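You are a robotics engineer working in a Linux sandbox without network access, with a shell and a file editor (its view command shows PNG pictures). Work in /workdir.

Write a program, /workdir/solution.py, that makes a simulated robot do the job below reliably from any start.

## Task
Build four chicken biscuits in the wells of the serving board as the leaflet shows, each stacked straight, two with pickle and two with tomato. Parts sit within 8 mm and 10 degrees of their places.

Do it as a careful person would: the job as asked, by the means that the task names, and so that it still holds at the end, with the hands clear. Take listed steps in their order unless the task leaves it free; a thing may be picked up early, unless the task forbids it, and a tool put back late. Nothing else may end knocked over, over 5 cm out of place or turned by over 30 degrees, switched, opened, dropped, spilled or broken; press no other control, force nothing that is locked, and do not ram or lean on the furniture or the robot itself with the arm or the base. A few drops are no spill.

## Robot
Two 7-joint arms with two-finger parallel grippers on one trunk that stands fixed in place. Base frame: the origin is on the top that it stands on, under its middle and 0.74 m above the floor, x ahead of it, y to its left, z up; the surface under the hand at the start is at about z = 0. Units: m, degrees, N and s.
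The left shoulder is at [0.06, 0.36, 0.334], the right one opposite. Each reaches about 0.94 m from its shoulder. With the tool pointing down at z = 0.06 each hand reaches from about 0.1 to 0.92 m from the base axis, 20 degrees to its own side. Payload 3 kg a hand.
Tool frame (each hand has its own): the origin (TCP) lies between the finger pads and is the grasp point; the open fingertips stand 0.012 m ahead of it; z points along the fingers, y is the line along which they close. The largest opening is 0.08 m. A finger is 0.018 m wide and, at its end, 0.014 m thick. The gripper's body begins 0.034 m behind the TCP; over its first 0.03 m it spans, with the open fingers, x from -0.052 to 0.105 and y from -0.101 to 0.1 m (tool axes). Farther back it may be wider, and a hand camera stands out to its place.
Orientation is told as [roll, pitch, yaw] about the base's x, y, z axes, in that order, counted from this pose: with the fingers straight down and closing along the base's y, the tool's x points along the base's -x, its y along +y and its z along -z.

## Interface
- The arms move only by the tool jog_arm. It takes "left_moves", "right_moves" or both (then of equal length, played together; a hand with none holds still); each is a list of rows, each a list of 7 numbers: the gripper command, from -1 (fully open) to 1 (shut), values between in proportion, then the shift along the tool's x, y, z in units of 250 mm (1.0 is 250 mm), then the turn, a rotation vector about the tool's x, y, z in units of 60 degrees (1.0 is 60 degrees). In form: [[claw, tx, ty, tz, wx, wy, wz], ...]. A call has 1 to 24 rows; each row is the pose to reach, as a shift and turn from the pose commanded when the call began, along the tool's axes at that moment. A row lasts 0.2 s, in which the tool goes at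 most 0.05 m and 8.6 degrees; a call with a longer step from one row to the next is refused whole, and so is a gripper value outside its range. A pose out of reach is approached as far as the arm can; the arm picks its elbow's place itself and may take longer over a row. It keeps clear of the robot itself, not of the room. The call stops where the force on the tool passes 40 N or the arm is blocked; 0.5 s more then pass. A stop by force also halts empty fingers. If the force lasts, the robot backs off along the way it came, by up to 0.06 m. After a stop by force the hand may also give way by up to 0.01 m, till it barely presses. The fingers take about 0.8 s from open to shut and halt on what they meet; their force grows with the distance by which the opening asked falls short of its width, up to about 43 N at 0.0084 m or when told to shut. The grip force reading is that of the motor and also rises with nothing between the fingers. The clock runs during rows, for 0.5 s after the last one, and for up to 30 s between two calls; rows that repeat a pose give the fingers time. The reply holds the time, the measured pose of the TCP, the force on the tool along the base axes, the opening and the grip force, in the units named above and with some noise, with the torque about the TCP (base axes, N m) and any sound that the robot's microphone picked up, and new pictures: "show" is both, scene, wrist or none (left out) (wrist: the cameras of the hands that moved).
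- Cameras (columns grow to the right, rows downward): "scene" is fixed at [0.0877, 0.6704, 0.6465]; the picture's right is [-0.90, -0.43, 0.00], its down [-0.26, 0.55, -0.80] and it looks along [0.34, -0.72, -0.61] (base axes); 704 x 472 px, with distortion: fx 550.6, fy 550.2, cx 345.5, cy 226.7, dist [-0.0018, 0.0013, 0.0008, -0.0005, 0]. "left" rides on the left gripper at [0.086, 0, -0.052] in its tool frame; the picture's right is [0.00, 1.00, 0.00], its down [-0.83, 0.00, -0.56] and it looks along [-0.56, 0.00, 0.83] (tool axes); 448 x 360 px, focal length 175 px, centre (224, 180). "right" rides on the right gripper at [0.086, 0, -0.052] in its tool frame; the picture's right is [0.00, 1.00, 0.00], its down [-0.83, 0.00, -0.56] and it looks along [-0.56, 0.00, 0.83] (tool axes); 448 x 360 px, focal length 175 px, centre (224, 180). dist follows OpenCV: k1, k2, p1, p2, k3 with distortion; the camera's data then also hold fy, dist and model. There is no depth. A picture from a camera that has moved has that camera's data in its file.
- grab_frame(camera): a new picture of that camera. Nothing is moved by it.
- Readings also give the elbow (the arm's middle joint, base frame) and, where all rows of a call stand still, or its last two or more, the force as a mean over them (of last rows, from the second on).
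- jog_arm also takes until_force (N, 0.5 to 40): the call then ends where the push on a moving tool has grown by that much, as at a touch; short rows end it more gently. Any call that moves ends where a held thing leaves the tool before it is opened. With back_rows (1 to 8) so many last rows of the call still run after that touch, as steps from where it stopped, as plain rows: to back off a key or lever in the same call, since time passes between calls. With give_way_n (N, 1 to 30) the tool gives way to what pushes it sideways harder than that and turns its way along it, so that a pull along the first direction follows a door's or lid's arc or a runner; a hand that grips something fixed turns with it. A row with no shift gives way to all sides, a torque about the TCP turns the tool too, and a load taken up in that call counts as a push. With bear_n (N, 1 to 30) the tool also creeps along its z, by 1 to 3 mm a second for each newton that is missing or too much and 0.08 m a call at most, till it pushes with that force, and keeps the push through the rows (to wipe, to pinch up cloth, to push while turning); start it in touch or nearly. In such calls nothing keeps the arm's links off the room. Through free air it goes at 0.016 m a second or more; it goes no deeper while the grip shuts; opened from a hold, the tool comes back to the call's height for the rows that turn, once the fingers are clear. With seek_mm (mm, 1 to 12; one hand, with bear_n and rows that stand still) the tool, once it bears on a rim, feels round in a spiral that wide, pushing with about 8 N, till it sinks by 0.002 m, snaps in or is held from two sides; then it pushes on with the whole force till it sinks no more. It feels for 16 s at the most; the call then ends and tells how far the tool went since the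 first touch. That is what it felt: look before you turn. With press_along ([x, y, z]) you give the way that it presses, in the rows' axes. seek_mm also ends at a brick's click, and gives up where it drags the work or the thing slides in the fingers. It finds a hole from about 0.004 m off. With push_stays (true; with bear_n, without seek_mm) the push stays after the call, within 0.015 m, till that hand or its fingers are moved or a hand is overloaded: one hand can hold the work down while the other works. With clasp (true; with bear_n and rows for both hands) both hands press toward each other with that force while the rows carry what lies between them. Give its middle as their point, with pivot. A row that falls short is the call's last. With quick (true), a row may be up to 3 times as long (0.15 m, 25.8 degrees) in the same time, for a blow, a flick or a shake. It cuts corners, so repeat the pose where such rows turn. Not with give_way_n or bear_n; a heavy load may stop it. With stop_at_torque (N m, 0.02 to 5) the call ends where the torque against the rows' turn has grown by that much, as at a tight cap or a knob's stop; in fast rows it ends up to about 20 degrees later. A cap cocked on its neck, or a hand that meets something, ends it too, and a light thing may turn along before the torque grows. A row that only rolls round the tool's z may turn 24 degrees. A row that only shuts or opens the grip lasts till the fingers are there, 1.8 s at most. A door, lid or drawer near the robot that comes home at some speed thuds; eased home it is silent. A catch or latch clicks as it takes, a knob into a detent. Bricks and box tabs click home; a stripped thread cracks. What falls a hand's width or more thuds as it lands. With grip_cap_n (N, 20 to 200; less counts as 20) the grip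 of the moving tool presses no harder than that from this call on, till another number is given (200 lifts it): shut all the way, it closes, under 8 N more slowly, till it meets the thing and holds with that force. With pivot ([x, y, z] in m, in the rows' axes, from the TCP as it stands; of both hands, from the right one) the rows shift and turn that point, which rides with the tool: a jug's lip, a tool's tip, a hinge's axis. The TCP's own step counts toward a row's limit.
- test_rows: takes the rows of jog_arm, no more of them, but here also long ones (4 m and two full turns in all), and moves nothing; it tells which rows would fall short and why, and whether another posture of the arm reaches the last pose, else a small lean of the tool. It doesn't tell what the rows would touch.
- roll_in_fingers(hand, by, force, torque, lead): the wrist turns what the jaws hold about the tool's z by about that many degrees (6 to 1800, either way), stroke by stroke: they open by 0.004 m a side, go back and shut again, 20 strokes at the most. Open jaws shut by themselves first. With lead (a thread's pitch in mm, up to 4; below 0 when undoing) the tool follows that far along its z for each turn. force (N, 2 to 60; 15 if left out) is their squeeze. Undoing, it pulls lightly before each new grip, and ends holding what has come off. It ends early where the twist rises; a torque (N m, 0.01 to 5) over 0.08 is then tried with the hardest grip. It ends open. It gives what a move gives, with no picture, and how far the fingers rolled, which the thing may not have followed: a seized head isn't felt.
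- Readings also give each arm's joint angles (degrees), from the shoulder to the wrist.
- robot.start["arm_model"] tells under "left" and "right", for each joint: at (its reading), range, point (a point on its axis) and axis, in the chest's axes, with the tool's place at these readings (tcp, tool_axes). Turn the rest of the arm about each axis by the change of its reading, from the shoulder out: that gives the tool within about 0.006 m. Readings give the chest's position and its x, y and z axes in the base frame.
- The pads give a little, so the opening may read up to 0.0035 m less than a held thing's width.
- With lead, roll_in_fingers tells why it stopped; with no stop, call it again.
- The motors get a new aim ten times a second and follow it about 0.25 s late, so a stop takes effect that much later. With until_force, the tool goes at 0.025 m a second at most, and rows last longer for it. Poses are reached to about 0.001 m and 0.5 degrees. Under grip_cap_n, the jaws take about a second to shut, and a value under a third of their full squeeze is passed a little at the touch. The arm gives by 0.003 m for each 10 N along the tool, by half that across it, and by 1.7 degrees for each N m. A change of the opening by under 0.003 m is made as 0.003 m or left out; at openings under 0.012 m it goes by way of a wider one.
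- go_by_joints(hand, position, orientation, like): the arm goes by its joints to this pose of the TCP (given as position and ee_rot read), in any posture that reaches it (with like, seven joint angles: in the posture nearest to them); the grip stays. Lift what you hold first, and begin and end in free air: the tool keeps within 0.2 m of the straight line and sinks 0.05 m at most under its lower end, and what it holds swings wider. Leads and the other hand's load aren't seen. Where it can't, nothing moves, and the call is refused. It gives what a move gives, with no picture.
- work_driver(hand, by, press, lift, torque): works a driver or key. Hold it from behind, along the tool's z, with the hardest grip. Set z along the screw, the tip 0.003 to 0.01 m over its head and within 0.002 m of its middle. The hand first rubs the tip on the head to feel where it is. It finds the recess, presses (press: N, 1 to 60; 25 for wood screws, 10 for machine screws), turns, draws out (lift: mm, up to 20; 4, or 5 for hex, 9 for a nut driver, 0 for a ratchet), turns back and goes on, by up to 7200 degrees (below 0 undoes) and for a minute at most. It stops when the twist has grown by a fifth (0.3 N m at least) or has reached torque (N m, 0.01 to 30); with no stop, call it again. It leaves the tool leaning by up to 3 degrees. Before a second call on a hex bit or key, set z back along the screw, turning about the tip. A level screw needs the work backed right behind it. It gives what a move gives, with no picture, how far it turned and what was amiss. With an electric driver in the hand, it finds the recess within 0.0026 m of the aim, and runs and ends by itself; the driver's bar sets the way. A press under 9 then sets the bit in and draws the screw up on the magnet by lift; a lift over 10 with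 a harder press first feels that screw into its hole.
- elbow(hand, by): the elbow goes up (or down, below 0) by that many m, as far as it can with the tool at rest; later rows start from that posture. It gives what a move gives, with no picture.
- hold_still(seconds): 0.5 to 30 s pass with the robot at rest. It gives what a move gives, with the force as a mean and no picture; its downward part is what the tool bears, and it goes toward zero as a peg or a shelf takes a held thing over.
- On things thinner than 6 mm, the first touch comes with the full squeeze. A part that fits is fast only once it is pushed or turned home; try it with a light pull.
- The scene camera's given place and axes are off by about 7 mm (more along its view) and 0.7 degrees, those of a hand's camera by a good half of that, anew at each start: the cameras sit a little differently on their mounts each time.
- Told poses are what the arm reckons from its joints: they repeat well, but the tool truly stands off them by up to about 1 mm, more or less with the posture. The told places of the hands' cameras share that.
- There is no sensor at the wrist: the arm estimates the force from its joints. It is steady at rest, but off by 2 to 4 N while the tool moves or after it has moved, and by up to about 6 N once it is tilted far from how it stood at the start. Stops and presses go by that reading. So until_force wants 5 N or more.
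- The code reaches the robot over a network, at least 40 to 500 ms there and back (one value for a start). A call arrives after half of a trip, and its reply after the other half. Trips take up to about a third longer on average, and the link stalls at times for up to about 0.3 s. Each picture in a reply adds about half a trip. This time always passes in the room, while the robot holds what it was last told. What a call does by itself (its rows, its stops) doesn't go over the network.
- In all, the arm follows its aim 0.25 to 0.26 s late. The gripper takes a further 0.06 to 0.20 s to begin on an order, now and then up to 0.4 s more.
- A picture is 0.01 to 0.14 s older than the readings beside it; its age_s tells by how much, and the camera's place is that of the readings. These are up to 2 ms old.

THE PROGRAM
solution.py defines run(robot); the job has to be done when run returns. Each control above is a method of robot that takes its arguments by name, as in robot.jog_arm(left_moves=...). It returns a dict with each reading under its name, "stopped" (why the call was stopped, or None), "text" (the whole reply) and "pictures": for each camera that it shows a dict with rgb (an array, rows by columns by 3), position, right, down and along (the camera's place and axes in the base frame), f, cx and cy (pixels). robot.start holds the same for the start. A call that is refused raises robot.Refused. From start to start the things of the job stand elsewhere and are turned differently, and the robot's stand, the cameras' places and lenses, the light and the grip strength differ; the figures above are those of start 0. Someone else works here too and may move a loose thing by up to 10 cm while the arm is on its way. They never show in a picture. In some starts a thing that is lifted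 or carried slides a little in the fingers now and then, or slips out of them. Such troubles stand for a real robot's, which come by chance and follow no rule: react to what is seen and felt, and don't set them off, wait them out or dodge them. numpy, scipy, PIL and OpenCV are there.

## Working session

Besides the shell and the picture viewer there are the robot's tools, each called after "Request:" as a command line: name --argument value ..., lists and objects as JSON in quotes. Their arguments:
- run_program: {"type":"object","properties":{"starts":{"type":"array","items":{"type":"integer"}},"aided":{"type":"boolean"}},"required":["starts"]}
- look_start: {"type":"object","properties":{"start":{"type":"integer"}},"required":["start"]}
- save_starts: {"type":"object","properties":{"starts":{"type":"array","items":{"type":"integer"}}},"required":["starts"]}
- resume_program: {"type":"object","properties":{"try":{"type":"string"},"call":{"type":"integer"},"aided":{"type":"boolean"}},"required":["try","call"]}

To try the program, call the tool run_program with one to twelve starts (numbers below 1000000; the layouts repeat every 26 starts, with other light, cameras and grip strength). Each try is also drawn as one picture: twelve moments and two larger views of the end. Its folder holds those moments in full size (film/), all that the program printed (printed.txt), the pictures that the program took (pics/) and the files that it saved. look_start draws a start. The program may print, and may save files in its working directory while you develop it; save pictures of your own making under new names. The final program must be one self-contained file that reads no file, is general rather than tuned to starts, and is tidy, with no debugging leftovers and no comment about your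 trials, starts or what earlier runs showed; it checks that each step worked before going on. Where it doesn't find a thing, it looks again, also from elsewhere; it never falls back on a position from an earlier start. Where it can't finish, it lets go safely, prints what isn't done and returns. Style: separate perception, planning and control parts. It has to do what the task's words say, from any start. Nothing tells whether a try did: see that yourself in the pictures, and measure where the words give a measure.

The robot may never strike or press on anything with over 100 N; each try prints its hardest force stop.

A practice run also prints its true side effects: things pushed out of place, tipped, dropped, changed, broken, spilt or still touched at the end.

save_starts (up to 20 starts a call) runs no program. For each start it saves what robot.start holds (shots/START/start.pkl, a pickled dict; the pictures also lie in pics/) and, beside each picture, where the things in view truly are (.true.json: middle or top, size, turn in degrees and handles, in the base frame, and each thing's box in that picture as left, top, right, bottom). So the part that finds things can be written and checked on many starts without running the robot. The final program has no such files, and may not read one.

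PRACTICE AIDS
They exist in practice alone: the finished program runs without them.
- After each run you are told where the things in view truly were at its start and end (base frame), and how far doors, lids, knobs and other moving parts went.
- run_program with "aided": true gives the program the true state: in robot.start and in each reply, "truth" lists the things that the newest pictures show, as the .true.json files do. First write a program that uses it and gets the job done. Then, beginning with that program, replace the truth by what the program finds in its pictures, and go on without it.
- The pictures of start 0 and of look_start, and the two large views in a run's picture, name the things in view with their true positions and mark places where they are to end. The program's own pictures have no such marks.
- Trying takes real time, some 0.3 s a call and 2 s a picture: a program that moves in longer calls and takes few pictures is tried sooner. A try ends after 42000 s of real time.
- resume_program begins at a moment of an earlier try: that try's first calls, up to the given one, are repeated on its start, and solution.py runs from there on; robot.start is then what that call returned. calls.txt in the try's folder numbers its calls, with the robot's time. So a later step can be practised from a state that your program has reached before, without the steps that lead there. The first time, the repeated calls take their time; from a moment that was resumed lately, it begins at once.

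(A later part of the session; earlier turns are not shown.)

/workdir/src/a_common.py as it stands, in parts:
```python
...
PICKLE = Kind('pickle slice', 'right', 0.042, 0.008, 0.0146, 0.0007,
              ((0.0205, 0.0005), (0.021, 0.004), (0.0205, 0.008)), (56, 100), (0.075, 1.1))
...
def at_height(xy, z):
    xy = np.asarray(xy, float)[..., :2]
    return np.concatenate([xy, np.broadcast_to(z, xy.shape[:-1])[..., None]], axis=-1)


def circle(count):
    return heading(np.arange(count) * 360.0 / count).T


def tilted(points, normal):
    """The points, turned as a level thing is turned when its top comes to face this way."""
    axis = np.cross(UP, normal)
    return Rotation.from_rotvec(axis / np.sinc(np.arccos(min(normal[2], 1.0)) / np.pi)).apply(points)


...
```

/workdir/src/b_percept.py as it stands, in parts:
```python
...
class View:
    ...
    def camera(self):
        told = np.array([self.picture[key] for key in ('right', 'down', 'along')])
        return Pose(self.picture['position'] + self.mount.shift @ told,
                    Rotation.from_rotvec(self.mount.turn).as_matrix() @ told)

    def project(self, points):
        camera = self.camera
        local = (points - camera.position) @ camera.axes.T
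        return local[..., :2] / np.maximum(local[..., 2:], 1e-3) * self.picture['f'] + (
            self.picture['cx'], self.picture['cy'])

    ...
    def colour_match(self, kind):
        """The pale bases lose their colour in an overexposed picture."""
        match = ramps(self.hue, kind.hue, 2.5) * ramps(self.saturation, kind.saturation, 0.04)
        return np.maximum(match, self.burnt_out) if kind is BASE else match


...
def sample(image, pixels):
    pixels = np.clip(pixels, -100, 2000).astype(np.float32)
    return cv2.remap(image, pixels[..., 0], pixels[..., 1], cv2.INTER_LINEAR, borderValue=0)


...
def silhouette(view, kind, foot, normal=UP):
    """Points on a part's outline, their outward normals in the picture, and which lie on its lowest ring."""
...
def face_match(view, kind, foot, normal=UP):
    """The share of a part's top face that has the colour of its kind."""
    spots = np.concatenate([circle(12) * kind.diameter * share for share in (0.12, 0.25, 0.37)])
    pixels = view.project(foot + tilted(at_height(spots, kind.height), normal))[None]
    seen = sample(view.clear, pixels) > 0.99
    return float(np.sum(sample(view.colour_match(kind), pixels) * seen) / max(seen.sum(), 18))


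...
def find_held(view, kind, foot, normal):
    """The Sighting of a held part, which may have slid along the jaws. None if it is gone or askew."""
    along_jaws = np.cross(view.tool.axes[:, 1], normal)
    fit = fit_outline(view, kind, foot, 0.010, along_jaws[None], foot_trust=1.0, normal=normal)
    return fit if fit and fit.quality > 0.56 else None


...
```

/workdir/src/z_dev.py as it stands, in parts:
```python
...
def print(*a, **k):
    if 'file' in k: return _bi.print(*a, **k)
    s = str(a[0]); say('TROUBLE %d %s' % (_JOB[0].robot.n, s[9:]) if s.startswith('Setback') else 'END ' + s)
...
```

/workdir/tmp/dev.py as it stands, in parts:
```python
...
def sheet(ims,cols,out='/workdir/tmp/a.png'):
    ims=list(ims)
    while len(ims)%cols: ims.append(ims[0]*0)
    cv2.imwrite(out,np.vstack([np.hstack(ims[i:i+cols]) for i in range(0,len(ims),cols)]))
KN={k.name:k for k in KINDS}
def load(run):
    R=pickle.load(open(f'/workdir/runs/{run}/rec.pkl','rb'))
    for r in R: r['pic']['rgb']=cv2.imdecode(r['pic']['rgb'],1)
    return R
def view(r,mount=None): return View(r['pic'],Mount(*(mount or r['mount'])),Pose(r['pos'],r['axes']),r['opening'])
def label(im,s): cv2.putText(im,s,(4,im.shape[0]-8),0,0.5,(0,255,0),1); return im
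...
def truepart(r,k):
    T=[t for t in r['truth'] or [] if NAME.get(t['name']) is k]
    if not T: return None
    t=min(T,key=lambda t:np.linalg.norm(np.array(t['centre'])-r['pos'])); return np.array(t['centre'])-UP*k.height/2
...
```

```bash
cd /workdir && sed -n '127,131p;148,152p;182,206p' runs/046_start204/out.txt | cut -c1-250; cat tmp/dev.py; ls runs/046_start204/pics/*.png | sed 's/.*\///' | tr '\n' ' ' | cut -c600-1600
```

```text
  grasp pickle slice [0.2026, -0.3432, 0.004]  r 0.144 off 7 yaw 157 lean -15/-18 fold 1 cost 5.74
    298 look_for<pick t 455 r [0.2094, -0.3455, 0.0571] w 0.0496 F 0.1 le slice [0.204, -0.342, 0.008] rel [10.0, -1.0, 52.5] tilt 0 
    304 check_hold<pick t 462 r [0.22, -0.3438, 0.0574] w 0.0398 F 0.2 le slice [0.214, -0.341, 0.045] rel [-1.3, -0.2, 17.6] tilt 2 42.8/0.0 39.8/0.7
      held ([-3.6, 0.0, 18.4], 'q 0.93 face 0.37')
TROUBLE 304 a pickle slice slipped out of the fingers.
  grasp pickle slice [0.2141, -0.3415, 0.004]  r 0.155 off 5 yaw 157 lean 0/-15 fold 1 cost 1.33
    334 look_for<pick t 512 r [0.2187, -0.342, 0.0548] w 0.05 F 0.1 le slice [0.214, -0.341, 0.008] rel [8.6, 1.0, 50.3] tilt 0 
    340 check_hold<pick t 520 r [0.2296, -0.3407, 0.0551] w 0.0401 F 0.7 le slice [0.224, -0.338, 0.046] rel [-2.6, -0.2, 14.3] tilt 15 42.8/0.1 40.1/0.4
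      held ([-5.2, 0.0, 14.6], 'q 0.99 face 1.00')
    unwound right 342 [57.0, 13.0, -44.0, 147.0, -157.0, -25.0, -27.0] ['set_folded', 'place', '~place', 'bring']
    412 look_for<pick t 629 l [0.2425, 0.261, 0.0583] w 0.0622 F 0.1 it crown [0.242, 0.262, 0.015] rel [1.0, -0.6, 54.3] tilt 0 
  !! call 420 jog_arm _jog<move<pick<bring<build t 640.4 stopped in row 5 (left hand): the held thing left the tool [] [0.251, 0.2564, 0.058] [0.3, 0.1, 1.2] 0.0
    421 check_hold<pick t 640 l [0.251, 0.2564, 0.058] w 0.051 F 0.0 it crown [0.246, 0.261, 0.015] rel [-4.7, -1.9, 54.2] tilt 0 55.1/0.1 53.0/1.3 62.2/0.1 54.1/0.1 53.0/4.0
      held None
TROUBLE 421 a biscuit crown slipped out of the fingers.
    unwound left 425 [59.0, 13.0, -46.0, 147.0, -157.0, -25.0, -27.0] ['withdraw', 'attempt', 'do', 'run']
    unwound left 428 [59.0, 13.0, -46.0, 147.0, -157.0, -25.0, -27.0] ['set_folded', 'look_from', 'survey', '~survey']
    431 look_from<survey t 656 l [0.3496, 0.1503, 0.1811] w 0.0799 F 0.1  
    433 look_from<survey t 659 l [0.3594, 0.3405, 0.1797] w 0.0799 F 0.2  
    435 look_from<survey t 661 l [0.4303, 0.319, 0.1699] w 0.0799 F 0.1  
    437 look_from<survey t 663 l [0.4293, 0.1502, 0.17] w 0.0799 F 0.0  
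    439 look_from<survey t 665 l [0.4304, -0.0296, 0.1695] w 0.0799 F 0.0  
    441 look_from<survey t 667 l [0.3295, -0.0304, 0.1706] w 0.0799 F 0.1  
    443 look_from<find_board t 669 l [0.421, -0.0329, 0.1899] w 0.0799 F 0.1  
  board 0.3306 -0.0332 -2.2
  loose [('it crown', [0.173, 0.251, 0.004]), ('it crown', [0.246, 0.26, 0.004])]
  stacks [(3, 1.3), (4, 2.1), (3, 1.7), (4, 0.5)] 
    445 look_from<find_board t 675 l [0.4192, -0.0333, 0.1897] w 0.0799 F 0.1  
  board 0.3303 -0.0333 -2.3
  stacks [(3, 1.3), (4, 2.0), (3, 1.1), (4, 0.8)] 
    unwound left 447 [23.0, -10.0, 2.0, 165.0, 1.0, 25.0, -1.0] ['set_folded', 'choose_grasp', '~choose_grasp', 'pick']
  grasp biscuit crown [0.2464, 0.2602, 0.004]  r 0.211 off 0 yaw 142 lean 0/-1 fold 1 cost 0.11
    451 look_for<pick t 687 l [0.2464, 0.2595, 0.0578] w 0.0619 F 0.0 it crown [0.246, 0.261, 0.015] rel [-0.3, -1.0, 53.8] tilt 0 
    457 check_hold<pick t 695 l [0.2566, 0.2563, 0.058] w 0.0534 F 2.5 it crown [0.256, 0.257, 0.051] rel [-0.6, -0.3, 18.0] tilt 1 55.1/0.1 53.4/2.4
      held ([-1.8, 0.0, 18.0], 'q 0.88 face 0.82')
import pickle,glob,time,sys,numpy as np,cv2
exec(open('/workdir/src/a_common.py').read()+open('/workdir/src/b_percept.py').read()+open('/workdir/src/c_plan.py').read())
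NAME={'biscuit base':BASE,'biscuit crown':CROWN,'fried chicken round':CHICKEN,'tomato slice':TOMATO,'pickle slice':PICKLE}
def toolpose(p,rpy): return Pose(np.array(p),Rotation.from_euler('xyz',rpy,degrees=True).as_matrix()@FINGERS_DOWN)
def trueboard(T):
    for t in T:
        if 'board' in t['name']:
            yaw=t['yaw']+90; c=np.array(t['centre'][:2])-0.035*heading(yaw); return Frame(c[0],c[1],wrapped(yaw))
def draw(v,sights=(),board=None,s=2):
    im=v.picture['rgb'][...,::-1].copy(); im[v.clear<1]=im[v.clear<1]//2+(60,0,0)
    im=cv2.resize(im,None,fx=s,fy=s,interpolation=cv2.INTER_CUBIC)
    for x in sights:
        P,n,w=silhouette(v,x.kind,x.foot)
        for p,ww in zip(v.project(P),w): cv2.circle(im,tuple(((p+.5)*s-.5).round().astype(int).tolist()),1,(0,255,0) if not ww else (255,0,255),-1)
        cv2.putText(im,'%s %.2f'%(x.kind.name.split()[-2 if 'slice' in x.kind.name or 'round' in x.kind.name else -1][:3],x.quality),tuple((v.project(x.foot)*s-(20,0)).astype(int).tolist()),0,0.4,(255,0,0),1)
    if board:
        cv2.polylines(im,[((v.project(at_height(board.to_base(BOARD_OUTLINE),BOARD_TOP))+.5)*s).astype(np.int32)],True,(0,255,255),1)
    return im
def sheet(ims,cols,out='/workdir/tmp/a.png'):
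    ims=list(ims)
    while len(ims)%cols: ims.append(ims[0]*0)
    cv2.imwrite(out,np.vstack([np.hstack(ims[i:i+cols]) for i in range(0,len(ims),cols)]))
KN={k.name:k for k in KINDS}
def load(run):
    R=pickle.load(open(f'/workdir/runs/{run}/rec.pkl','rb'))
    for r in R: r['pic']['rgb']=cv2.imdecode(r['pic']['rgb'],1)
    return R
def view(r,mount=None): return View(r['pic'],Mount(*(mount or r['mount'])),Pose(r['pos'],r['axes']),r['opening'])
def label(im,s): cv2.putText(im,s,(4,im.shape[0]-8),0,0.5,(0,255,0),1); return im
def face_fill(v,k,foot):
    P=foot+at_height(np.concatenate([circle(12)*k.diameter*f for f in (0.12,0.25,0.37)]),k.height); px=v.project(P); ok=sample(v.clear,px[None])[0]>0.99
    return float(sample(v.colour_match(k),px[None])[0][ok].mean())

def truepart(r,k):
    T=[t for t in r['truth'] or [] if NAME.get(t['name']) is k]
    if not T: return None
    t=min(T,key=lambda t:np.linalg.norm(np.array(t['centre'])-r['pos'])); return np.array(t['centre'])-UP*k.height/2
def mounts(R):
    M={}
    for h in SIDES:
        c=[r for r in R if r['hand']==h and r['tag'].startswith('calib')]
        m=Mount(); m.balance_white([r['pic'] for r in c[:3]]); last=[r for r in R if r['hand']==h][-1]['mount']; M[h]=(last[0],last[1],m.gains)
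    return M
ght.png 263_right.png 265_right.png 268_right.png 275_right.png 278_right.png 284_right.png 291_right.png 297_right.png 304_right.png 310_right.png 317_right.png 323_right.png 329_right.png 336_right.png 342_right.png 349_right.png 359_right.png 361_right.png 363_right.png 365_right.png 368_right.png 370_right.png 372_right.png 374_right.png 380_right.png 387_right.png 393_right.png 399_right.png 401_right.png 407_left.png 416_left.png 419_left.png 425_left.png 432_left.png 441_left.png 452_left.png 458_left.png 464_left.png 473_left.png 484_left.png 486_left.png 488_left.png 490_left.png 492_left.png 494_left.png 496_left.png 498_left.png 505_left.png 511_left.png 521_left.png 528_left.png 534_left.png 543_left.png 554_left.png 560_left.png 562_left.png 
```

```bash
cd /workdir && cat src/b_percept.py
```

```text
# ======================================================================================================
# Perception
# ======================================================================================================

GRID = 0.002                # cell size of the top views in which parts are sought
RING_POINTS = 48
TRAY_BRIGHTNESS = 175       # pictures are scaled so that the trays come out this bright
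SLANTS = [UP] + [at_height(way * np.sin(tilt), np.cos(tilt))
                 for tilt in np.radians([13, 24, 36, 50, 65, 80]) for way in circle(12)]

Sighting = namedtuple('Sighting', 'kind foot quality view')


@dataclass
class Mount:
    """How a hand camera differs from what is told: shift and turn in its own axes, and colour gains."""
    shift: np.ndarray = field(default_factory=lambda: np.zeros(3))
    turn: np.ndarray = field(default_factory=lambda: np.zeros(3))
    gains: np.ndarray = field(default_factory=lambda: np.ones(3))

    def balance_white(self, pictures):
        """Takes the trays, the brightest nearly grey things in view, as the standard of white."""
        pixels = np.concatenate([cv2.blur(p['rgb'], (5, 5))[:230:3, ::3].reshape(-1, 3) for p in pictures]) + 1.0
        pixels = pixels[pixels.max(axis=1) < 250]
        grey = pixels[:, 2] >= np.percentile(pixels[:, 2], 88)
        for _ in range(3):
            self.gains = np.median(pixels[grey, 1:2] / pixels[grey], axis=0)
            tint = np.ptp(np.log(pixels * self.gains), axis=1)
            grey = (tint < 0.09) & (pixels[:, 1] > np.median(pixels[:, 1]))
        self.gains *= TRAY_BRIGHTNESS / np.median(pixels[grey, 1])


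class View:
    """A picture of a hand camera, with the pose and the opening that the hand had."""

    def __init__(self, picture, mount, tool, opening):
        self.picture, self.mount, self.tool, self.opening = picture, mount, tool, opening
        rgb = cv2.GaussianBlur((picture['rgb'] * mount.gains / 255.0).astype(np.float32), (0, 0), 0.7)
        self.lab = cv2.cvtColor(np.clip(rgb, 0, 1), cv2.COLOR_RGB2Lab) * np.float32([0.6, 1, 1])
        smooth = cv2.GaussianBlur(rgb, (0, 0), 0.8)
        self.saturation = 1 - smooth.min(axis=2) / (smooth.max(axis=2) + 0.004)
        red, green, blue = cv2.split(smooth ** 2)       # in linear light, glare leaves the hue alone
        self.hue = np.degrees(np.arctan2(np.sqrt(3) * (green - blue), 2 * red - green - blue)).astype(np.float32)
        raw = cv2.blur(picture['rgb'], (3, 3)).astype(np.float32)
        self.burnt_out = ramps(raw[..., 0], (248, 300), 3) * ramps(raw[..., 1], (232, 300), 6)
        self.clear = self._past_fingers()

    @property
    def camera(self):
        told = np.array([self.picture[key] for key in ('right', 'down', 'along')])
        return Pose(self.picture['position'] + self.mount.shift @ told,
                    Rotation.from_rotvec(self.mount.turn).as_matrix() @ told)

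    def project(self, points):
        camera = self.camera
        local = (points - camera.position) @ camera.axes.T
        return local[..., :2] / np.maximum(local[..., 2:], 1e-3) * self.picture['f'] + (
            self.picture['cx'], self.picture['cy'])

    def hull(self, points):
        return cv2.convexHull(np.round(np.clip(self.project(points), -4000, 4000)).astype(np.int32))

    def _past_fingers(self):
        clear = np.ones(self.hue.shape, np.float32)
        clear[312:] = 0
        pad = [(x, y, z) for x in (-0.010, 0.010) for y in (0.0, 0.015) for z in (-0.012, 0.012)]
        link = [(x, y, z) for x in (-0.010, 0.016) for y, z in ((0.004, -0.012), (0.008, -0.045), (0.035, -0.030))]
        for side in (-1, 1):
            finger = (np.array(pad + link) + (0, self.opening / 2, 0)) * (1, side, 1)
            cv2.fillConvexPoly(clear, self.hull(self.tool.position + finger @ self.tool.axes.T), 0)
        return cv2.erode(clear, np.ones((5, 5), np.uint8), borderValue=0)

    def hide(self, points):
        """Marks what lies behind this convex body as unseen."""
        cv2.fillConvexPoly(self.clear, self.hull(points), 0)

    def colour_match(self, kind):
        """The pale bases lose their colour in an overexposed picture."""
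        match = ramps(self.hue, kind.hue, 2.5) * ramps(self.saturation, kind.saturation, 0.04)
        return np.maximum(match, self.burnt_out) if kind is BASE else match


def ramps(values, limits, softness):
    """1 well inside the limits, 0 well outside."""
    margin = np.minimum(values - limits[0], limits[1] - values)
    return np.clip(0.5 + margin / (2 * softness), 0, 1).astype(np.float32)


def sample(image, pixels):
    pixels = np.clip(pixels, -100, 2000).astype(np.float32)
    return cv2.remap(image, pixels[..., 0], pixels[..., 1], cv2.INTER_LINEAR, borderValue=0)


def grid_round(centre, reach, cell):
    steps = np.arange(-np.ceil(reach / cell), np.ceil(reach / cell) + 1) * cell
    return np.stack(np.meshgrid(centre[0] + steps, centre[1] + steps, indexing='ij'), axis=-1)


def body_points(kind, foot, normal=UP):
    rings = [at_height(circle(RING_POINTS) * radius, height) for radius, height in kind.profile]
    return foot + tilted(np.concatenate(rings), normal)


def silhouette(view, kind, foot, normal=UP):
    """Points on a part's outline, their outward normals in the picture, and which lie on its lowest ring."""
    points = body_points(kind, foot, normal)
    order = cv2.convexHull(view.project(points).astype(np.float32), returnPoints=False).ravel()
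    points = points[order]
    pixels = view.project(points)
    along = np.roll(pixels, -1, axis=0) - np.roll(pixels, 1, axis=0)
    normals = along[:, ::-1] * (1, -1) / (np.linalg.norm(along, axis=1, keepdims=True) + 1e-9)
    normals *= np.sign(np.sum(normals * (pixels - pixels.mean(0)), axis=1, keepdims=True))
    return points, normals, order < RING_POINTS


def cross_sections(view, image, pixels, normals, half_length):
    """The image along each normal, at half-pixel steps, and whether nothing hides the middle of each."""
    offsets = np.arange(-half_length, half_length + 0.01, 0.5)
    lines = pixels[:, None] + normals[:, None] * offsets[:, None]
    seen = sample(view.clear, lines[:, np.abs(offsets) <= 2]).min(axis=1) > 0.99
    return offsets, sample(image, lines), seen


def strongest_near(offsets, response, expected, window):
    """For each cross-section the place and the height of the peak that lies near the expected place."""
    near = np.abs(offsets - expected[:, None]) <= np.reshape(window, (-1, 1))
    near[:, [0, -1]] = False
    index = np.clip(np.argmax(np.where(near, response, -np.inf), axis=1), 1, len(offsets) - 2)
    before, peak, after = (response[np.arange(len(index)), index + step] for step in (-1, 0, 1))
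    is_peak = (peak >= before) & (peak >= after)
    shift = 0.25 * (after - before) / np.maximum(2 * peak - before - after, 1e-6)
    return offsets[index] + np.where(is_peak, shift, 0), np.where(is_peak, peak, 0)


def robust_solve(jacobian, measured, weights, start, scale):
    solution = np.array(start, float)
    for _ in range(6):
        trust = weights / (1 + ((measured - jacobian @ solution) / scale) ** 2)
        normal = jacobian.T @ (jacobian * trust[:, None])
        solution = np.linalg.solve(normal + 1e-3 * np.eye(len(solution)), jacobian.T @ (trust * measured))
    return solution


def fit_outline(view, kind, foot, reach=0.004, directions=np.eye(3)[:2], foot_trust=0.25, normal=UP):
    """Shifts a part along the directions till its outline lies on colour edges. Gives a Sighting or None.

    The edge at the foot of a lying part counts for little, since its shadow begins there."""
    quality = 0.0
    for search in (reach, 0.001):
        points, normals, at_foot = silhouette(view, kind, foot, normal)
        trust = np.where(at_foot, foot_trust, 1.0)
        pixels = view.project(points)
        jacobian = np.stack([np.sum((view.project(points + 1e-3 * d) - pixels) * normals, axis=1) / 1e-3
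                             for d in directions], axis=1)
        per_mm = view.picture['f'] / np.linalg.norm(foot - view.camera.position) / 1000
        half_length = np.ceil(np.linalg.norm(jacobian, axis=1).max() * search * 1.5 + 2.5 * per_mm + 3)
        offsets, colours, seen = cross_sections(view, view.lab, pixels, normals, min(half_length, 60))
        if np.sum(trust * seen) < 0.5 * np.sum(trust):
            return None
        jacobian, trust = jacobian[seen], trust[seen]
        edge = np.linalg.norm(ndimage.gaussian_filter1d(colours[seen], 1.2, axis=1, order=1), axis=2) * 2
        shifts = np.array(list(product(np.arange(-search, search + 1e-5, 0.0005), repeat=len(directions))))
        index = np.clip(np.round((shifts @ jacobian.T - offsets[0]) * 2).astype(int), 0, len(offsets) - 1)
        blurred = ndimage.gaussian_filter1d(np.sqrt(edge), max(1.0, 1.5 * per_mm), axis=1)
        shift = shifts[np.argmax(blurred[np.arange(len(trust)), index] @ trust)]
        measured, strength = strongest_near(offsets, edge, jacobian @ shift, 1.0 + 2.0 * per_mm)
        found = np.clip(strength / 2.5, 0, 1)
        shift = robust_solve(jacobian, measured, trust * found, shift, 0.4 + 1.0 * per_mm)
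        misfit = (measured - jacobian @ shift) / (0.7 + 1.8 * per_mm)
        inner, outer = (colours[seen][np.arange(len(trust)), np.searchsorted(offsets[1:], measured + gap)]
                        for gap in (-1.5 - 1.5 * per_mm, 1.5 + 1.5 * per_mm))
        contrast = np.clip(np.linalg.norm(inner - outer, axis=1) / 9.0, 0, 1)
        quality = float(np.sum(trust * (found > 0) * contrast * np.exp(-misfit ** 2)) / np.sum(trust))
        foot = foot + shift @ directions
    return Sighting(kind, foot, quality, view)


def face_match(view, kind, foot, normal=UP):
    """The share of a part's top face that has the colour of its kind."""
    spots = np.concatenate([circle(12) * kind.diameter * share for share in (0.12, 0.25, 0.37)])
    pixels = view.project(foot + tilted(at_height(spots, kind.height), normal))[None]
    seen = sample(view.clear, pixels) > 0.99
    return float(np.sum(sample(view.colour_match(kind), pixels) * seen) / max(seen.sum(), 18))


def disc_kernel(radius):
    cells = grid_round((0, 0), radius, GRID)
    kernel = (np.linalg.norm(cells, axis=-1) <= radius).astype(np.float32)
    return kernel / kernel.sum()


def find_parts(view, kind, floor, centre, reach):
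    """All parts of a kind that lie flat at this height within reach of the centre, best first."""
    radius = kind.diameter / 2
    cells = grid_round(centre, reach + radius + 0.01, GRID)
    pixels = view.project(at_height(cells, floor + kind.profile[-2][1]))
    seen = (sample(view.clear, pixels) > 0.99).astype(np.float32)
    face = disc_kernel(0.8 * radius)
    share_seen = cv2.filter2D(seen, -1, face)
    filled = cv2.filter2D(sample(view.colour_match(kind), pixels) * seen, -1, face) / np.maximum(share_seen, 0.6)

    lab = sample(view.lab, pixels)
    contrast, count = np.zeros_like(seen), np.zeros_like(seen)
    for way in circle(24):
        inner, outer = (tuple(-np.round(way * (radius + gap) / GRID).astype(int)) for gap in (-0.004, 0.004))
        both = np.roll(seen, inner, (0, 1)) * np.roll(seen, outer, (0, 1))
        step = np.linalg.norm(np.roll(lab, inner, (0, 1)) - np.roll(lab, outer, (0, 1)), axis=-1)
        contrast += both * np.minimum(step / 10.0, 1)
        count += both
    score = cv2.GaussianBlur(filled * contrast / np.maximum(count, 14), (0, 0), 1.0)
    score[np.linalg.norm(cells - centre[:2], axis=-1) > reach] = 0

    peaks = np.argwhere((score > 0.55) & (score == ndimage.maximum_filter(score, int(radius / GRID) | 1)))
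    fits = [fit_outline(view, kind, at_height(cells[i, j], floor)) for i, j in peaks]
    sightings = []
    for fit in sorted((f for f in fits if f and f.quality > 0.5), key=lambda f: -f.quality):
        if all(distance(fit.foot, other.foot) > radius for other in sightings):
            sightings.append(fit)
    return sightings


def find_held(view, kind, foot, normal):
    """The Sighting of a held part, which may have slid along the jaws. None if it is gone or askew."""
    along_jaws = np.cross(view.tool.axes[:, 1], normal)
    fit = fit_outline(view, kind, foot, 0.010, along_jaws[None], foot_trust=1.0, normal=normal)
    return fit if fit and fit.quality > 0.56 else None


def meeting_point(sightings):
    """The foot on which sightings from different places agree best, and the worst miss."""
    lift = UP * sightings[0].kind.profile[-2][1]
    cameras = np.array([s.view.camera.position for s in sightings])
    rays = np.array([s.foot + lift for s in sightings]) - cameras
    rays /= np.linalg.norm(rays, axis=1, keepdims=True)
    across = np.eye(3) - rays[:, :, None] * rays[:, None, :]
    point = np.linalg.lstsq(across.sum(axis=0), np.einsum('nij,nj->i', across, cameras), rcond=None)[0]
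    return point - lift, np.linalg.norm(np.einsum('nij,nj->ni', across, point - cameras), axis=1).max()


def locate_parts(views, kind, centre, reach):
    """The feet of all parts of a kind that at least two of the views show, at any height, best first."""
    sightings = [s for view in views for floor in (TRAY_FLOOR, 0.035)
                 for s in find_parts(view, kind, floor, centre, reach)]
    guesses = []
    for first, second in combinations(sightings, 2):
        if first.view is not second.view:
            foot, miss = meeting_point([first, second])
            if miss < 0.003 and -0.008 < foot[2] < 0.075 and all(np.linalg.norm(foot - g) > 0.006 for g in guesses):
                guesses.append(foot)
    rated = []
    for guess in guesses:
        fits = [fit for fit in (fit_outline(view, kind, guess, 0.002) for view in views)
                if fit and fit.quality > 0.5 and face_match(fit.view, kind, fit.foot) > 0.5]
        if len(fits) > 1 and np.linalg.norm(meeting_point(fits)[0] - guess) < 0.012:
            rated.append((sum(fit.quality for fit in fits), meeting_point(fits)[0]))
    feet = []
    for _, foot in sorted(rated, key=lambda pair: -pair[0]):
        if all(distance(foot, other) > kind.diameter / 3 for other in feet):
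            feet.append(foot)
    return feet


def fit_slant(views, kind, foot):
    """The foot and the normal of a part that may lie aslant on something."""
    views = sorted(views, key=lambda view: distance(view.camera.position, foot))[:5]
    rated = [(0.0, foot, UP)]
    for normal in SLANTS:
        guess = foot + (UP - normal) * kind.height / 2
        for reach in (0.006, 0.001):
            fits = [fit for fit in (fit_outline(view, kind, guess, reach, normal=normal) for view in views)
                    if fit and fit.quality > 0.4]
            if len(fits) < 2:
                break
            guess = meeting_point(fits)[0]
        else:
            rated.append((sum(fit.quality for fit in fits), guess, normal))
    return max(rated, key=lambda entry: entry[0])[1:]


def refind(view, kind, foot, normal=UP):
    """The foot of a part that should lie near this one, or None. One view only confirms a part that lies aslant."""
    if normal[2] < 1:
        fit = fit_outline(view, kind, foot, normal=normal)
        return foot if fit and fit.quality > 0.65 and face_match(view, kind, fit.foot, normal) > 0.4 else None
    sightings = find_parts(view, kind, foot[2], foot, 0.02)
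    return sightings[0].foot if sightings else None


def group_sightings(sightings):
    """One list for each part."""
    tracks = []
    for sighting in sightings:
        for track in tracks:
            if track[0].kind is sighting.kind and distance(track[0].foot, sighting.foot) < 0.025:
                track.append(sighting)
                break
        else:
            tracks.append([sighting])
    return tracks


def calibrate_mount(mount, tracks):
    """Adjusts the mount till the sightings of each part, taken from different poses, agree.

    Gives the disagreement that is left, in pixels."""
    middles = [[s.foot + UP * s.kind.profile[-2][1] for s in track] for track in tracks]
    pixels = [[s.view.project(m) for s, m in zip(track, points)] for track, points in zip(tracks, middles)]
    start = np.array([np.mean(points, axis=0) for points in middles])

    def residuals(unknowns):
        mount.shift, mount.turn = unknowns[:3] / 1000, np.radians(unknowns[3:6])
        places = start + at_height(unknowns[6:].reshape(-1, 2) / 1000, 0.0)
        errors = [s.view.project(place) - pixel for track, seen, place in zip(tracks, pixels, places)
                  for s, pixel in zip(track, seen)]
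        return np.concatenate(errors + [unknowns[:3] * 0.06, unknowns[3:6] * 0.8])

    guess = np.concatenate([mount.shift * 1000, np.degrees(mount.turn), np.zeros(2 * len(tracks))])
    best = least_squares(residuals, guess, loss='cauchy', f_scale=0.7)
    return float(np.median(np.abs(residuals(best.x)[:-6])))


def board_likeness(view):
    """The board's wood is redder than the table's."""
    return ramps(view.hue, (4, 24), 4.5) * ramps(view.saturation, (0.15, 2), 0.04) * 2 - 1


def tray_likeness(view):
    return ramps(view.saturation, (-1, 0.18), 0.08) * 2 - 1


Slab = namedtuple('Slab', 'outline top likeness')       # likeness: +1 on the thing, -1 beside it
BOARD = Slab(BOARD_OUTLINE, BOARD_TOP, board_likeness)
TRAY = Slab(TRAY_HALF_SIZE * [(-1, -1), (1, -1), (1, 1), (-1, 1)], TRAY_RIM, tray_likeness)


def points_along(outline):
    """Points on the straight stretches of an outline, with their outward normals."""
    points, normals = [], []
    for first, last in zip(outline, np.roll(outline, -1, axis=0)):
        length = np.linalg.norm(last - first)
        for gone in np.arange(0.012, length - 0.010, 0.006):
            points.append(first + (last - first) * gone / length)
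            normals.append((last - first)[::-1] * (1, -1) / length)
    return np.array(points), np.array(normals)


def fit_slab(view, slab, frame):
    """Shifts and turns the board or a tray till its outline lies on its edge. Gives the frame and the quality."""
    rim, outward = points_along(slab.outline)
    likeness = slab.likeness(view)
    quality = 0.0
    for search in (0.008, 0.004, 0.002):
        flat, ways = frame.to_base(rim), outward @ frame.turn
        side_in_view = np.sum((view.camera.position[:2] - flat) * ways, axis=1) > 0
        points = at_height(flat, np.where(side_in_view, 0.0, slab.top))
        pixels = view.project(points)
        along = view.project(points + at_height(ways[:, ::-1] * (-1e-3, 1e-3), 0.0)) - pixels
        across = (view.project(points + at_height(ways * 1e-3, 0.0)) - pixels) / 1e-3
        normals = along[:, ::-1] * (1, -1) / (np.linalg.norm(along, axis=1, keepdims=True) + 1e-9)
        gain = np.sum(normals * across, axis=1)
        normals, gain = normals * np.sign(gain)[:, None], np.abs(gain) + 1e-6
        offsets, sections, seen = cross_sections(view, likeness, pixels, normals, 24)
        fall = ndimage.gaussian_filter1d(sections, 2.5, axis=1, order=1) * -2
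        measured, strength = strongest_near(offsets, fall, np.zeros(len(rim)), 1.5 + gain * search)
        found = seen * (strength > 0.18)
        lever = rim[:, 0] * outward[:, 1] - rim[:, 1] * outward[:, 0]
        jacobian = np.column_stack([ways, lever / 0.1])
        weights = found * np.where(side_in_view, 0.5, 1.0)
        if np.linalg.eigvalsh(jacobian.T @ (jacobian * weights[:, None]))[0] < 1:
            return frame, 0.0
        step = robust_solve(jacobian, measured / gain, weights, np.zeros(3), search / 3)
        frame = Frame(frame.x + step[0], frame.y + step[1], frame.yaw + np.degrees(step[2] / 0.1))
        quality = float(np.sum(found * (np.abs(measured / gain - jacobian @ step) < 0.0025)) / seen.sum())
    return frame, quality


def find_slab(view, slab, centre, reach, last_seen=None):
    """Seeks the board or a tray at any turn within reach of the centre. Gives its Frame or None.

    Where the view leaves the turn in doubt, the one nearest to that last seen wins."""
    cell, half = 0.005, 0.2
    cells = grid_round(centre, reach + half, cell)
    pixels = view.project(at_height(cells, 0.012))
    likeness = sample(slab.likeness(view), pixels) * (sample(view.clear, pixels) > 0.99)
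    size = len(grid_round((0, 0), half, cell))
    band = np.ones((7, 7), np.uint8)
    best_score, best = -np.inf, None
    for yaw in range(0, 360, 3):
        corners = Frame(0.0, 0.0, yaw).to_base(slab.outline)[:, ::-1] / cell + size // 2
        shape = cv2.fillPoly(np.zeros((size, size), np.float32), [np.round(corners * 16).astype(np.int32)], 1, shift=4)
        template = 2 * shape - cv2.dilate(shape, band) - 0.8 * cv2.erode(shape, band)
        scores = cv2.matchTemplate(likeness, template, cv2.TM_CCORR)
        if last_seen and abs(wrapped(yaw - last_seen.yaw)) < 45:
            scores += 80
        i, j = np.unravel_index(np.argmax(scores), scores.shape)
        if scores[i, j] > best_score:
            best_score, best = scores[i, j], Frame(*cells[i + size // 2, j + size // 2], wrapped(yaw))
    frame, quality = fit_slab(view, slab, best)
    return frame if quality > 0.55 else None


def find_cobs(views, centre, reach):
    """Points on the table over which the views show something yellow that stands as tall as a corn cob."""
    cells = grid_round(centre, reach, 0.005)
    votes, count = np.zeros((2, *cells.shape[:2]), np.float32)
    for view in views:
        yellow = ramps(view.hue, (36, 54), 2.0) * ramps(view.saturation, (0.5, 2), 0.05)
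        yellow = cv2.morphologyEx(yellow, cv2.MORPH_CLOSE, np.ones((9, 9), np.uint8))
        for height in (0.015, 0.03, 0.045):
            pixels = view.project(at_height(cells, height))
            seen = sample(view.clear, pixels) > 0.99
            votes += seen * sample(yellow, pixels)
            count += seen
    return cells[ndimage.binary_opening(votes > 0.65 * np.maximum(count, 3), np.ones((3, 3)))]
```

```bash
cd /workdir && cat > tmp/h1.py <<'E'
exec(open('/workdir/tmp/dev.py').read())
R=load('046_start204')
ims=[]
for n in (298,304,340,346):
    r=[r for r in R if r['n']==n][0]; v=view(r)
    im=cv2.resize(v.picture['rgb'][...,::-1],None,fx=3,fy=3,interpolation=cv2.INTER_CUBIC)
    if r['held']:
        foot=r['pos']+r['axes']@r['held'][0]; nrm=r['axes']@r['held'][1]
        f=find_held(v,PICKLE,foot,nrm)
        print(n,r['held'][0]*1000,f.quality,face_match(v,PICKLE,f.foot,nrm))
        spots=np.concatenate([circle(12)*PICKLE.diameter*s for s in (0.12,0.25,0.37)])
        px=v.project(f.foot+tilted(at_height(spots,PICKLE.height),nrm))[None]
        print('hue',sample(v.hue,px).round()); print('sat',sample(v.saturation,px).round(2))
        for p in px[0]: cv2.circle(im,tuple(((p+.5)*3).astype(int).tolist()),1,(0,0,255),-1)
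        for p in v.project(silhouette(v,PICKLE,f.foot,nrm)[0]): cv2.circle(im,tuple(((p+.5)*3).astype(int).tolist()),1,(255,0,255),-1)
    ims.append(label(im[450:900,350:1000].copy(),str(n)))
sheet(ims,2)
E
python tmp/h1.py
```

```text
304 [-2.38743892e+00  7.94502550e-15  1.81358798e+01] 0.9456171611685914 0.3686010307735867
hue [[ 114.   76.   74.   75.   83.  151. -156. -149. -148. -148. -149. -153.
    72.   67.   65.   66.   70.   94. -154. -149. -148. -147. -145. -148.
    73.   67.   66.   67.   68.   83. -153. -162.   69.   84. -146. -146.]]
sat [[0.02 0.08 0.11 0.1  0.06 0.02 0.08 0.12 0.13 0.14 0.12 0.07 0.07 0.22
  0.26 0.24 0.15 0.04 0.1  0.14 0.14 0.17 0.17 0.11 0.14 0.36 0.43 0.36
  0.23 0.06 0.11 0.05 0.11 0.04 0.17 0.16]]
340 [-5.00000000e+00 -1.44166078e-14  1.46000000e+01] 0.9904643493926911 1.0
hue [[66. 66. 65. 67. 66. 65. 66. 65. 65. 64. 65. 66. 65. 64. 66. 64. 65. 64.
  65. 63. 64. 62. 62. 61. 68. 67. 68. 69. 68. 68. 67. 67. 67. 65. 66. 66.]]
sat [[0.71 0.67 0.66 0.64 0.64 0.61 0.63 0.63 0.69 0.7  0.76 0.71 0.69 0.59
  0.57 0.51 0.55 0.48 0.52 0.51 0.64 0.64 0.77 0.67 0.78 0.7  0.65 0.64
  0.62 0.53 0.52 0.57 0.58 0.82 0.88 0.88]]
346 [-5.00000000e+00 -1.44166078e-14  1.46000000e+01] 0.9832875735503337 1.0
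hue [[64. 65. 65. 65. 64. 65. 64. 66. 65. 65. 64. 64. 61. 64. 63. 64. 62. 66.
  63. 64. 62. 65. 63. 63. 64. 65. 66. 63. 66. 67. 66. 67. 67. 65. 65. 66.]]
sat [[0.75 0.77 0.74 0.77 0.73 0.78 0.7  0.79 0.72 0.73 0.71 0.74 0.6  0.68
  0.66 0.76 0.66 0.78 0.66 0.77 0.62 0.71 0.58 0.63 0.6  0.7  0.81 0.8
  0.8  0.83 0.85 0.81 0.81 0.79 0.72 0.72]]
```

View /workdir/tmp/a.png

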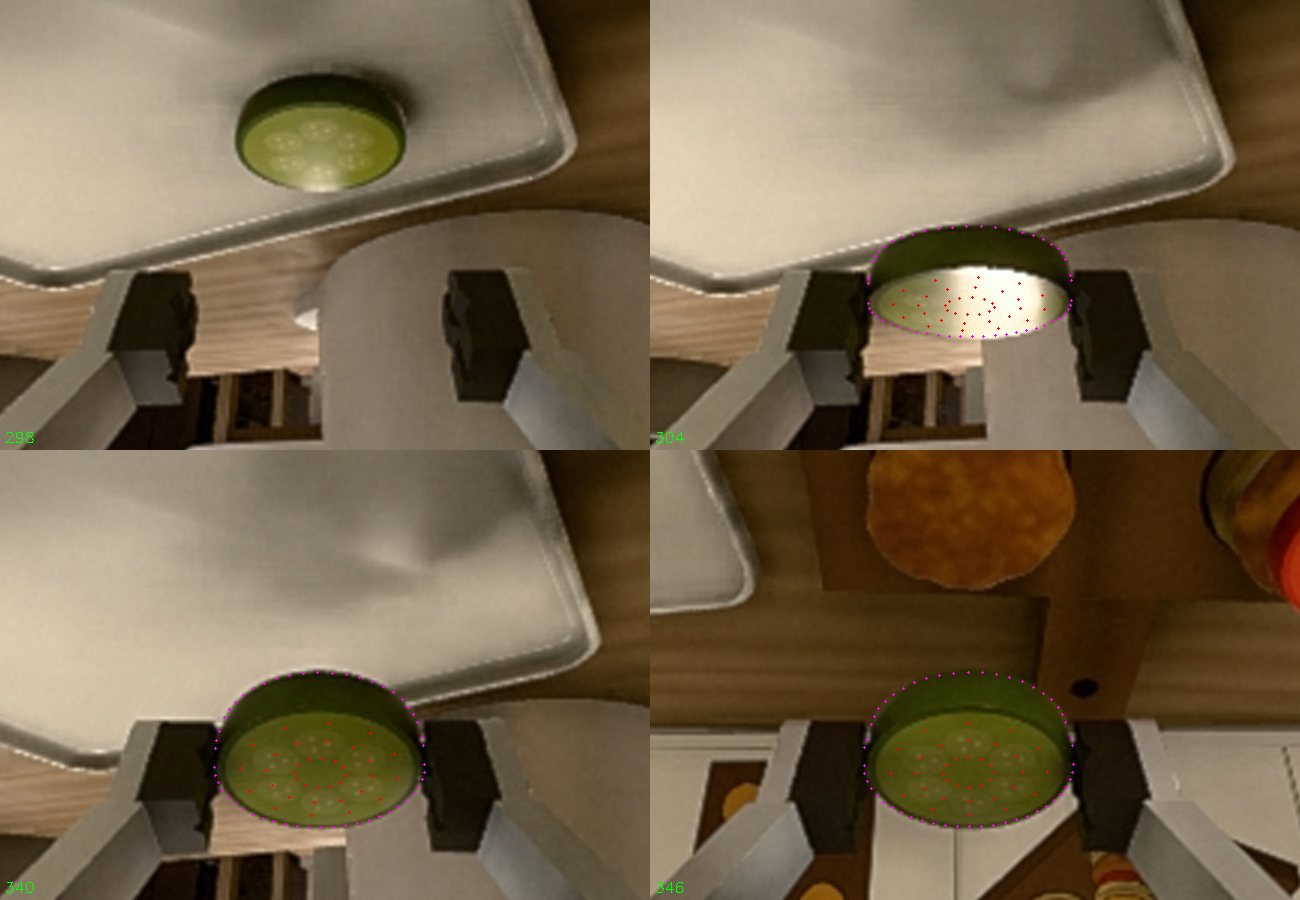

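```bash
cd /workdir && cat > tmp/h2.py <<'E'
exec(open('/workdir/tmp/dev.py').read())
import os
from multiprocessing import Pool
def side_match(view,kind,foot,normal):
    ways=tilted(at_height(circle(36),0.0),normal)
    spots=foot+ways*kind.diameter/2+normal*kind.height/2
    to=view.camera.position-spots; to/=np.linalg.norm(to,axis=1,keepdims=True)
    facing=np.sum(ways*to,axis=1)>0.3
    px=view.project(spots[facing])[None]
    return float(sample(view.colour_match(kind),px).mean())
def one(d):
    out=[]
    try: R=load(os.path.basename(d))
    except Exception as e: return out
    for r in R:
        if r['tag'].startswith('check_hold') and r['kind'] in ('pickle slice','tomato slice') and r.get('held') is not None and r['truth'] and len(r['mount'])==3:
            k=KN[r['kind']]; v=view(r)
            foot=r['pos']+r['axes']@r['held'][0]; nrm=r['axes']@r['held'][1]
            t=truepart(r,k); held=t is not None and np.linalg.norm(t-foot)<0.016
            f=find_held(v,k,foot,nrm); ft=f.foot if f else foot
            out.append((os.path.basename(d),r['n'],k.name[:3],held,f.quality if f else 0,face_match(v,k,ft,nrm),side_match(v,k,ft,nrm),r['F']))
    return out
D=[d for d in sorted(glob.glob('/workdir/runs/0*')) if os.path.exists(d+'/rec.pkl') and int(os.path.basename(d)[:3])>=24]
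with Pool(6) as p: A=sum(p.map(one,D),[])
pickle.dump(A,open('/workdir/tmp/h2.pkl','wb'))
H=[a for a in A if a[3]]; N=[a for a in A if not a[3]]
print(len(D),len(H),len(N))
fmt=lambda a:'%s %d %s q%.2f face%.2f side%.2f F%.1f'%(a[0],a[1],a[2],*a[4:])
print('held, low face'); [print(' ',fmt(a)) for a in sorted(H,key=lambda a:a[5])[:12]]
print('held, low side'); [print(' ',fmt(a)) for a in sorted(H,key=lambda a:a[6])[:8]]
print('held, low q'); [print(' ',fmt(a)) for a in sorted(H,key=lambda a:a[4])[:8]]
print('empty, high q'); [print(' ',fmt(a)) for a in sorted(N,key=lambda a:-a[4])[:10]]
print('empty, high side'); [print(' ',fmt(a)) for a in sorted(N,key=lambda a:-a[6])[:8]]
print('empty, high face'); [print(' ',fmt(a)) for a in sorted(N,key=lambda a:-a[5])[:6]]
E
nproc; time python tmp/h2.py
```

```text
2multiprocessing.pool.RemoteTraceback: 
"""
Traceback (most recent call last):
  File "/workdir/tmp/h2.py", line 18, in one
    foot=r['pos']+r['axes']@r['held'][0]; nrm=r['axes']@r['held'][1]
                  ~~~~~~~~~^~~~~~~~~~~~~
ValueError: matmul: Input operand 1 does not have enough dimensions (has 0, gufunc core with signature (n?,k),(k,m?)->(n?,m?) requires 1)
"""

The above exception was the direct cause of the following exception:

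Traceback (most recent call last):
  File "/workdir/tmp/h2.py", line 24, in <module>
    with Pool(6) as p: A=sum(p.map(one,D),[])
                             ~~~~~^^^^^^^
ValueError: matmul: Input operand 1 does not have enough dimensions (has 0, gufunc core with signature (n?,k),(k,m?)->(n?,m?) requires 1)

real	0m19.568s
user	0m35.811s
sys	0m1.701s
```

```bash
cd /workdir && python - <<'E'
import glob,re,json,numpy as np
for f in sorted(glob.glob('runs/0*/out.txt')):
    if int(f[5:8])<20: continue
    L=open(f).read().splitlines()
    for i,l in enumerate(L):
        m=re.match(r'  grasp (\w+) slice (\[.*?\]).* r ([\d.]+) off (\d+) yaw (\S+) lean (-?\d+)/',l)
        if m and int(m[6])<0:
            nx=[x for x in L[i+1:i+7] if 'check_hold<pick' in x]
            print(f[5:-8],m[1],m[2],'r',m[3],'off',m[4],'yaw',m[5],'lean',m[6],'|',re.sub(r'.* (w \S+ F \S+).*slice (\[.*?\]) rel',r'\1 \2',nx[0])[:110] if nx else None)
print()
for s in range(26):
    T=[]
    for f in glob.glob(f'shots/{s}/*.true.json')+glob.glob(f'shots/pics/*{s:02d}*.true.json')*0+glob.glob(f'shots/{s}/pics/*.true.json'):
        d=json.load(open(f)); T+= d if isinstance(d,list) else d.get('things',[])
    near={(t['name'][:12],round(min(np.hypot(t['centre'][0]-0.06,abs(t['centre'][1])-0.36),9),3)) for t in T if 'centre' in t and any(k in t['name'] for k in('slice','biscuit','chicken'))}
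    near=sorted([n for n in near if n[1]<0.16],key=lambda n:n[1])
    if near: print(s,near)
E
```

```text
030_start22 pickle [0.2032, -0.3423, 0.004] r 0.144 off 6 yaw 157 lean -8 | w 0.04 F 0.5 [0.214, -0.34, 0.044] [-2.2, 0.4, 17.5] tilt 10 42.6/0.0 40.0/1.3
031_start24 pickle [0.1423, -0.2385, 0.004] r 0.147 off 6 yaw 216 lean -8 | w 0.04 F 0.1 [0.149, -0.232, 0.044] [-5.3, 0.3, 17.8] tilt 9 42.8/0.1 40.0/0.9
033_start50 pickle [0.1431, -0.2384, 0.004] r 0.147 off 6 yaw 216 lean -8 | w 0.0397 F 0.9 [0.148, -0.23, 0.045] [-3.8, 0.5, 15.9] tilt 9 42.4/0.0 39.7/0.4
040_start74 pickle [0.2034, -0.3425, 0.004] r 0.144 off 7 yaw 157 lean -15 | w 0.0395 F 0.1 [0.202, -0.342, 0.008] [-1.4, 6.4, 56.4] tilt 0 42.7/0.1 39.9/0.7
040_start74 pickle [0.2021, -0.3422, 0.004] r 0.143 off 7 yaw 207 lean -15 | w 0.0395 F 0.1 [0.202, -0.343, 0.008] [-1.3, -3.3, 55.7] tilt 0 42.7/0.0 39.9/0.6
040_start74 pickle [0.2024, -0.3433, 0.004] r 0.143 off 8 yaw 227 lean -19 | w 0.0399 F 0.4 [0.215, -0.341, 0.044] [-1.1, -0.4, 18.8] tilt 0 42.7/0.1 39.9/0.8
040_start76 pickle [0.1424, -0.2384, 0.004] r 0.147 off 6 yaw 216 lean -8 | w 0.04 F 0.8 [0.148, -0.229, 0.044] [-2.4, -0.6, 16.6] tilt 9 42.9/0.0 40.0/0.8
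046_start204 pickle [0.2026, -0.3432, 0.004] r 0.144 off 7 yaw 157 lean -15 | w 0.0398 F 0.2 [0.214, -0.341, 0.045] [-1.3, -0.2, 17.6] tilt 2 42.8/0.0 39.8/0.7

4 [('biscuit crow', np.float64(0.154)), ('biscuit base', np.float64(0.159))]
5 [('biscuit crow', np.float64(0.14)), ('biscuit base', np.float64(0.144)), ('pickle slice', np.float64(0.156))]
6 [('biscuit crow', np.float64(0.143))]
8 [('biscuit crow', np.float64(0.135))]
9 [('pickle slice', np.float64(0.158))]
10 [('biscuit crow', np.float64(0.14))]
11 [('biscuit base', np.float64(0.131)), ('biscuit crow', np.float64(0.142))]
12 [('biscuit base', np.float64(0.131)), ('biscuit crow', np.float64(0.131))]
13 [('biscuit crow', np.float64(0.131))]
15 [('biscuit crow', np.float64(0.149))]
16 [('biscuit base', np.float64(0.154)), ('biscuit crow', np.float64(0.158))]
18 [('biscuit crow', np.float64(0.153))]
20 [('biscuit crow', np.float64(0.156))]
21 [('biscuit base', np.float64(0.154)), ('biscuit crow', np.float64(0.158))]
22 [('pickle slice', np.float64(0.145)), ('biscuit crow', np.float64(0.156))]
23 [('pickle slice', np.float64(0.156))]
24 [('biscuit crow', np.float64(0.139)), ('biscuit base', np.float64(0.143)), ('pickle slice', np.float64(0.146))]
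25 [('biscuit crow', np.float64(0.157))]
```

```bash
cd /workdir && sed -i "s/r.get('held') is not None and r\['truth'\]/isinstance(r.get('held'),tuple) and np.ndim(r['held'][0])==1 and np.ndim(r['held'][1])==1 and r['truth']/; s/Pool(6)/Pool(2)/" tmp/h2.py && time python tmp/h2.py
```

```text
103 805 33
held, low face
  046_start204 304 pic q0.95 face0.37 side0.92 F0.2
  030_start16 229 tom q0.93 face0.80 side0.87 F1.2
  032_start32 471 tom q0.92 face0.83 side0.99 F1.5
  032_start34 450 tom q0.63 face0.85 side1.00 F0.7
  040_start75 627 tom q0.95 face0.85 side1.00 F0.8
  046_start204 262 tom q0.95 face0.85 side0.98 F1.2
  029_start10 217 tom q0.95 face0.85 side0.90 F1.3
  040_start75 630 tom q0.96 face0.86 side0.98 F0.8
  032_start33 392 tom q0.93 face0.86 side0.98 F1.3
  032_start32 468 tom q0.98 face0.86 side1.00 F0.7
  032_start33 332 tom q0.97 face0.86 side1.00 F1.5
  032_start33 335 tom q0.97 face0.86 side1.00 F1.5
held, low side
  035_start42 336 pic q0.96 face1.00 side0.73 F0.3
  037_start46 310 pic q0.96 face1.00 side0.75 F1.1
  042_start83 273 pic q0.97 face1.00 side0.77 F0.8
  037_start44 291 pic q0.96 face1.00 side0.78 F0.7
  035_start69 292 pic q0.95 face1.00 side0.78 F0.5
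  032_start32 516 pic q0.97 face1.00 side0.79 F0.7
  033_start50 241 pic q0.90 face1.00 side0.79 F0.4
  032_start30 563 pic q0.95 face1.00 side0.79 F0.7
held, low q
  032_start34 450 tom q0.63 face0.85 side1.00 F0.7
  033_start50 319 pic q0.70 face1.00 side1.00 F0.7
  029_start10 202 pic q0.74 face1.00 side0.89 F0.5
  033_start55 259 pic q0.74 face1.00 side0.94 F0.3
  043_start81 258 pic q0.76 face1.00 side0.94 F0.8
  033_start51 236 pic q0.76 face1.00 side0.81 F0.8
  029_start3 232 pic q0.76 face1.00 side0.90 F0.1
  033_start55 299 tom q0.77 face0.88 side0.96 F1.0
empty, high q
  031_start24 362 tom q0.00 face0.00 side0.00 F0.1
  031_start25 646 tom q0.00 face0.00 side0.00 F0.0
  031_start27 297 tom q0.00 face0.00 side0.00 F0.0
  031_start28 497 pic q0.00 face0.00 side0.00 F0.0
  031_start29 432 tom q0.00 face0.01 side0.04 F0.0
  031_start29 477 tom q0.00 face0.10 side0.65 F0.0
  032_start27 275 tom q0.00 face0.00 side0.00 F0.1
  032_start30 533 pic q0.00 face0.00 side0.00 F0.1
  032_start30 627 pic q0.00 face0.00 side0.00 F0.0
  032_start30 669 pic q0.00 face0.02 side0.48 F0.0
empty, high side
  031_start29 477 tom q0.00 face0.10 side0.65 F0.0
  032_start31 298 tom q0.00 face0.19 side0.64 F0.1
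  032_start31 387 tom q0.00 face0.03 side0.63 F0.0
  040_start77 466 tom q0.00 face0.00 side0.56 F0.1
  032_start34 393 tom q0.00 face0.02 side0.55 F0.0
  032_start30 669 pic q0.00 face0.02 side0.48 F0.0
  032_start33 491 pic q0.00 face0.02 side0.47 F0.2
  031_start29 432 tom q0.00 face0.01 side0.04 F0.0
empty, high face
  032_start31 298 tom q0.00 face0.19 side0.64 F0.1
  032_start31 457 tom q0.00 face0.16 side0.00 F0.1
  032_start31 423 tom q0.00 face0.15 side0.00 F0.1
  031_start29 477 tom q0.00 face0.10 side0.65 F0.0
  032_start31 387 tom q0.00 face0.03 side0.63 F0.0
  032_start34 393 tom q0.00 face0.02 side0.55 F0.0
real	0m20.729s
user	0m37.101s
sys	0m0.948s
```

```bash
cd /workdir && sed -e "s/f=find_held(v,k,foot,nrm); ft/f=fit_outline(v,k,foot,0.010,np.cross(v.tool.axes[:,1],nrm)[None],foot_trust=1.0,normal=nrm); ft/" -e "s/^print('held.*$//" -e "s/^print('empty, high [sf].*$//" tmp/h2.py > tmp/h3.py && python tmp/h3.py
```

```text
103 805 33
empty, high q
  040_start77 345 pic q0.56 face0.00 side0.00 F0.1
  040_start77 377 pic q0.53 face0.00 side0.00 F0.1
  032_start27 275 tom q0.53 face0.00 side0.00 F0.1
  032_start31 457 tom q0.52 face0.03 side0.00 F0.1
  031_start29 432 tom q0.51 face0.00 side0.07 F0.0
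  032_start32 423 pic q0.51 face0.00 side0.00 F0.1
  042_start80 327 tom q0.48 face0.00 side0.00 F0.1
  040_start74 406 pic q0.48 face0.00 side0.00 F0.1
  032_start32 393 pic q0.48 face0.00 side0.00 F0.0
  032_start31 423 tom q0.47 face0.04 side0.00 F0.1
```

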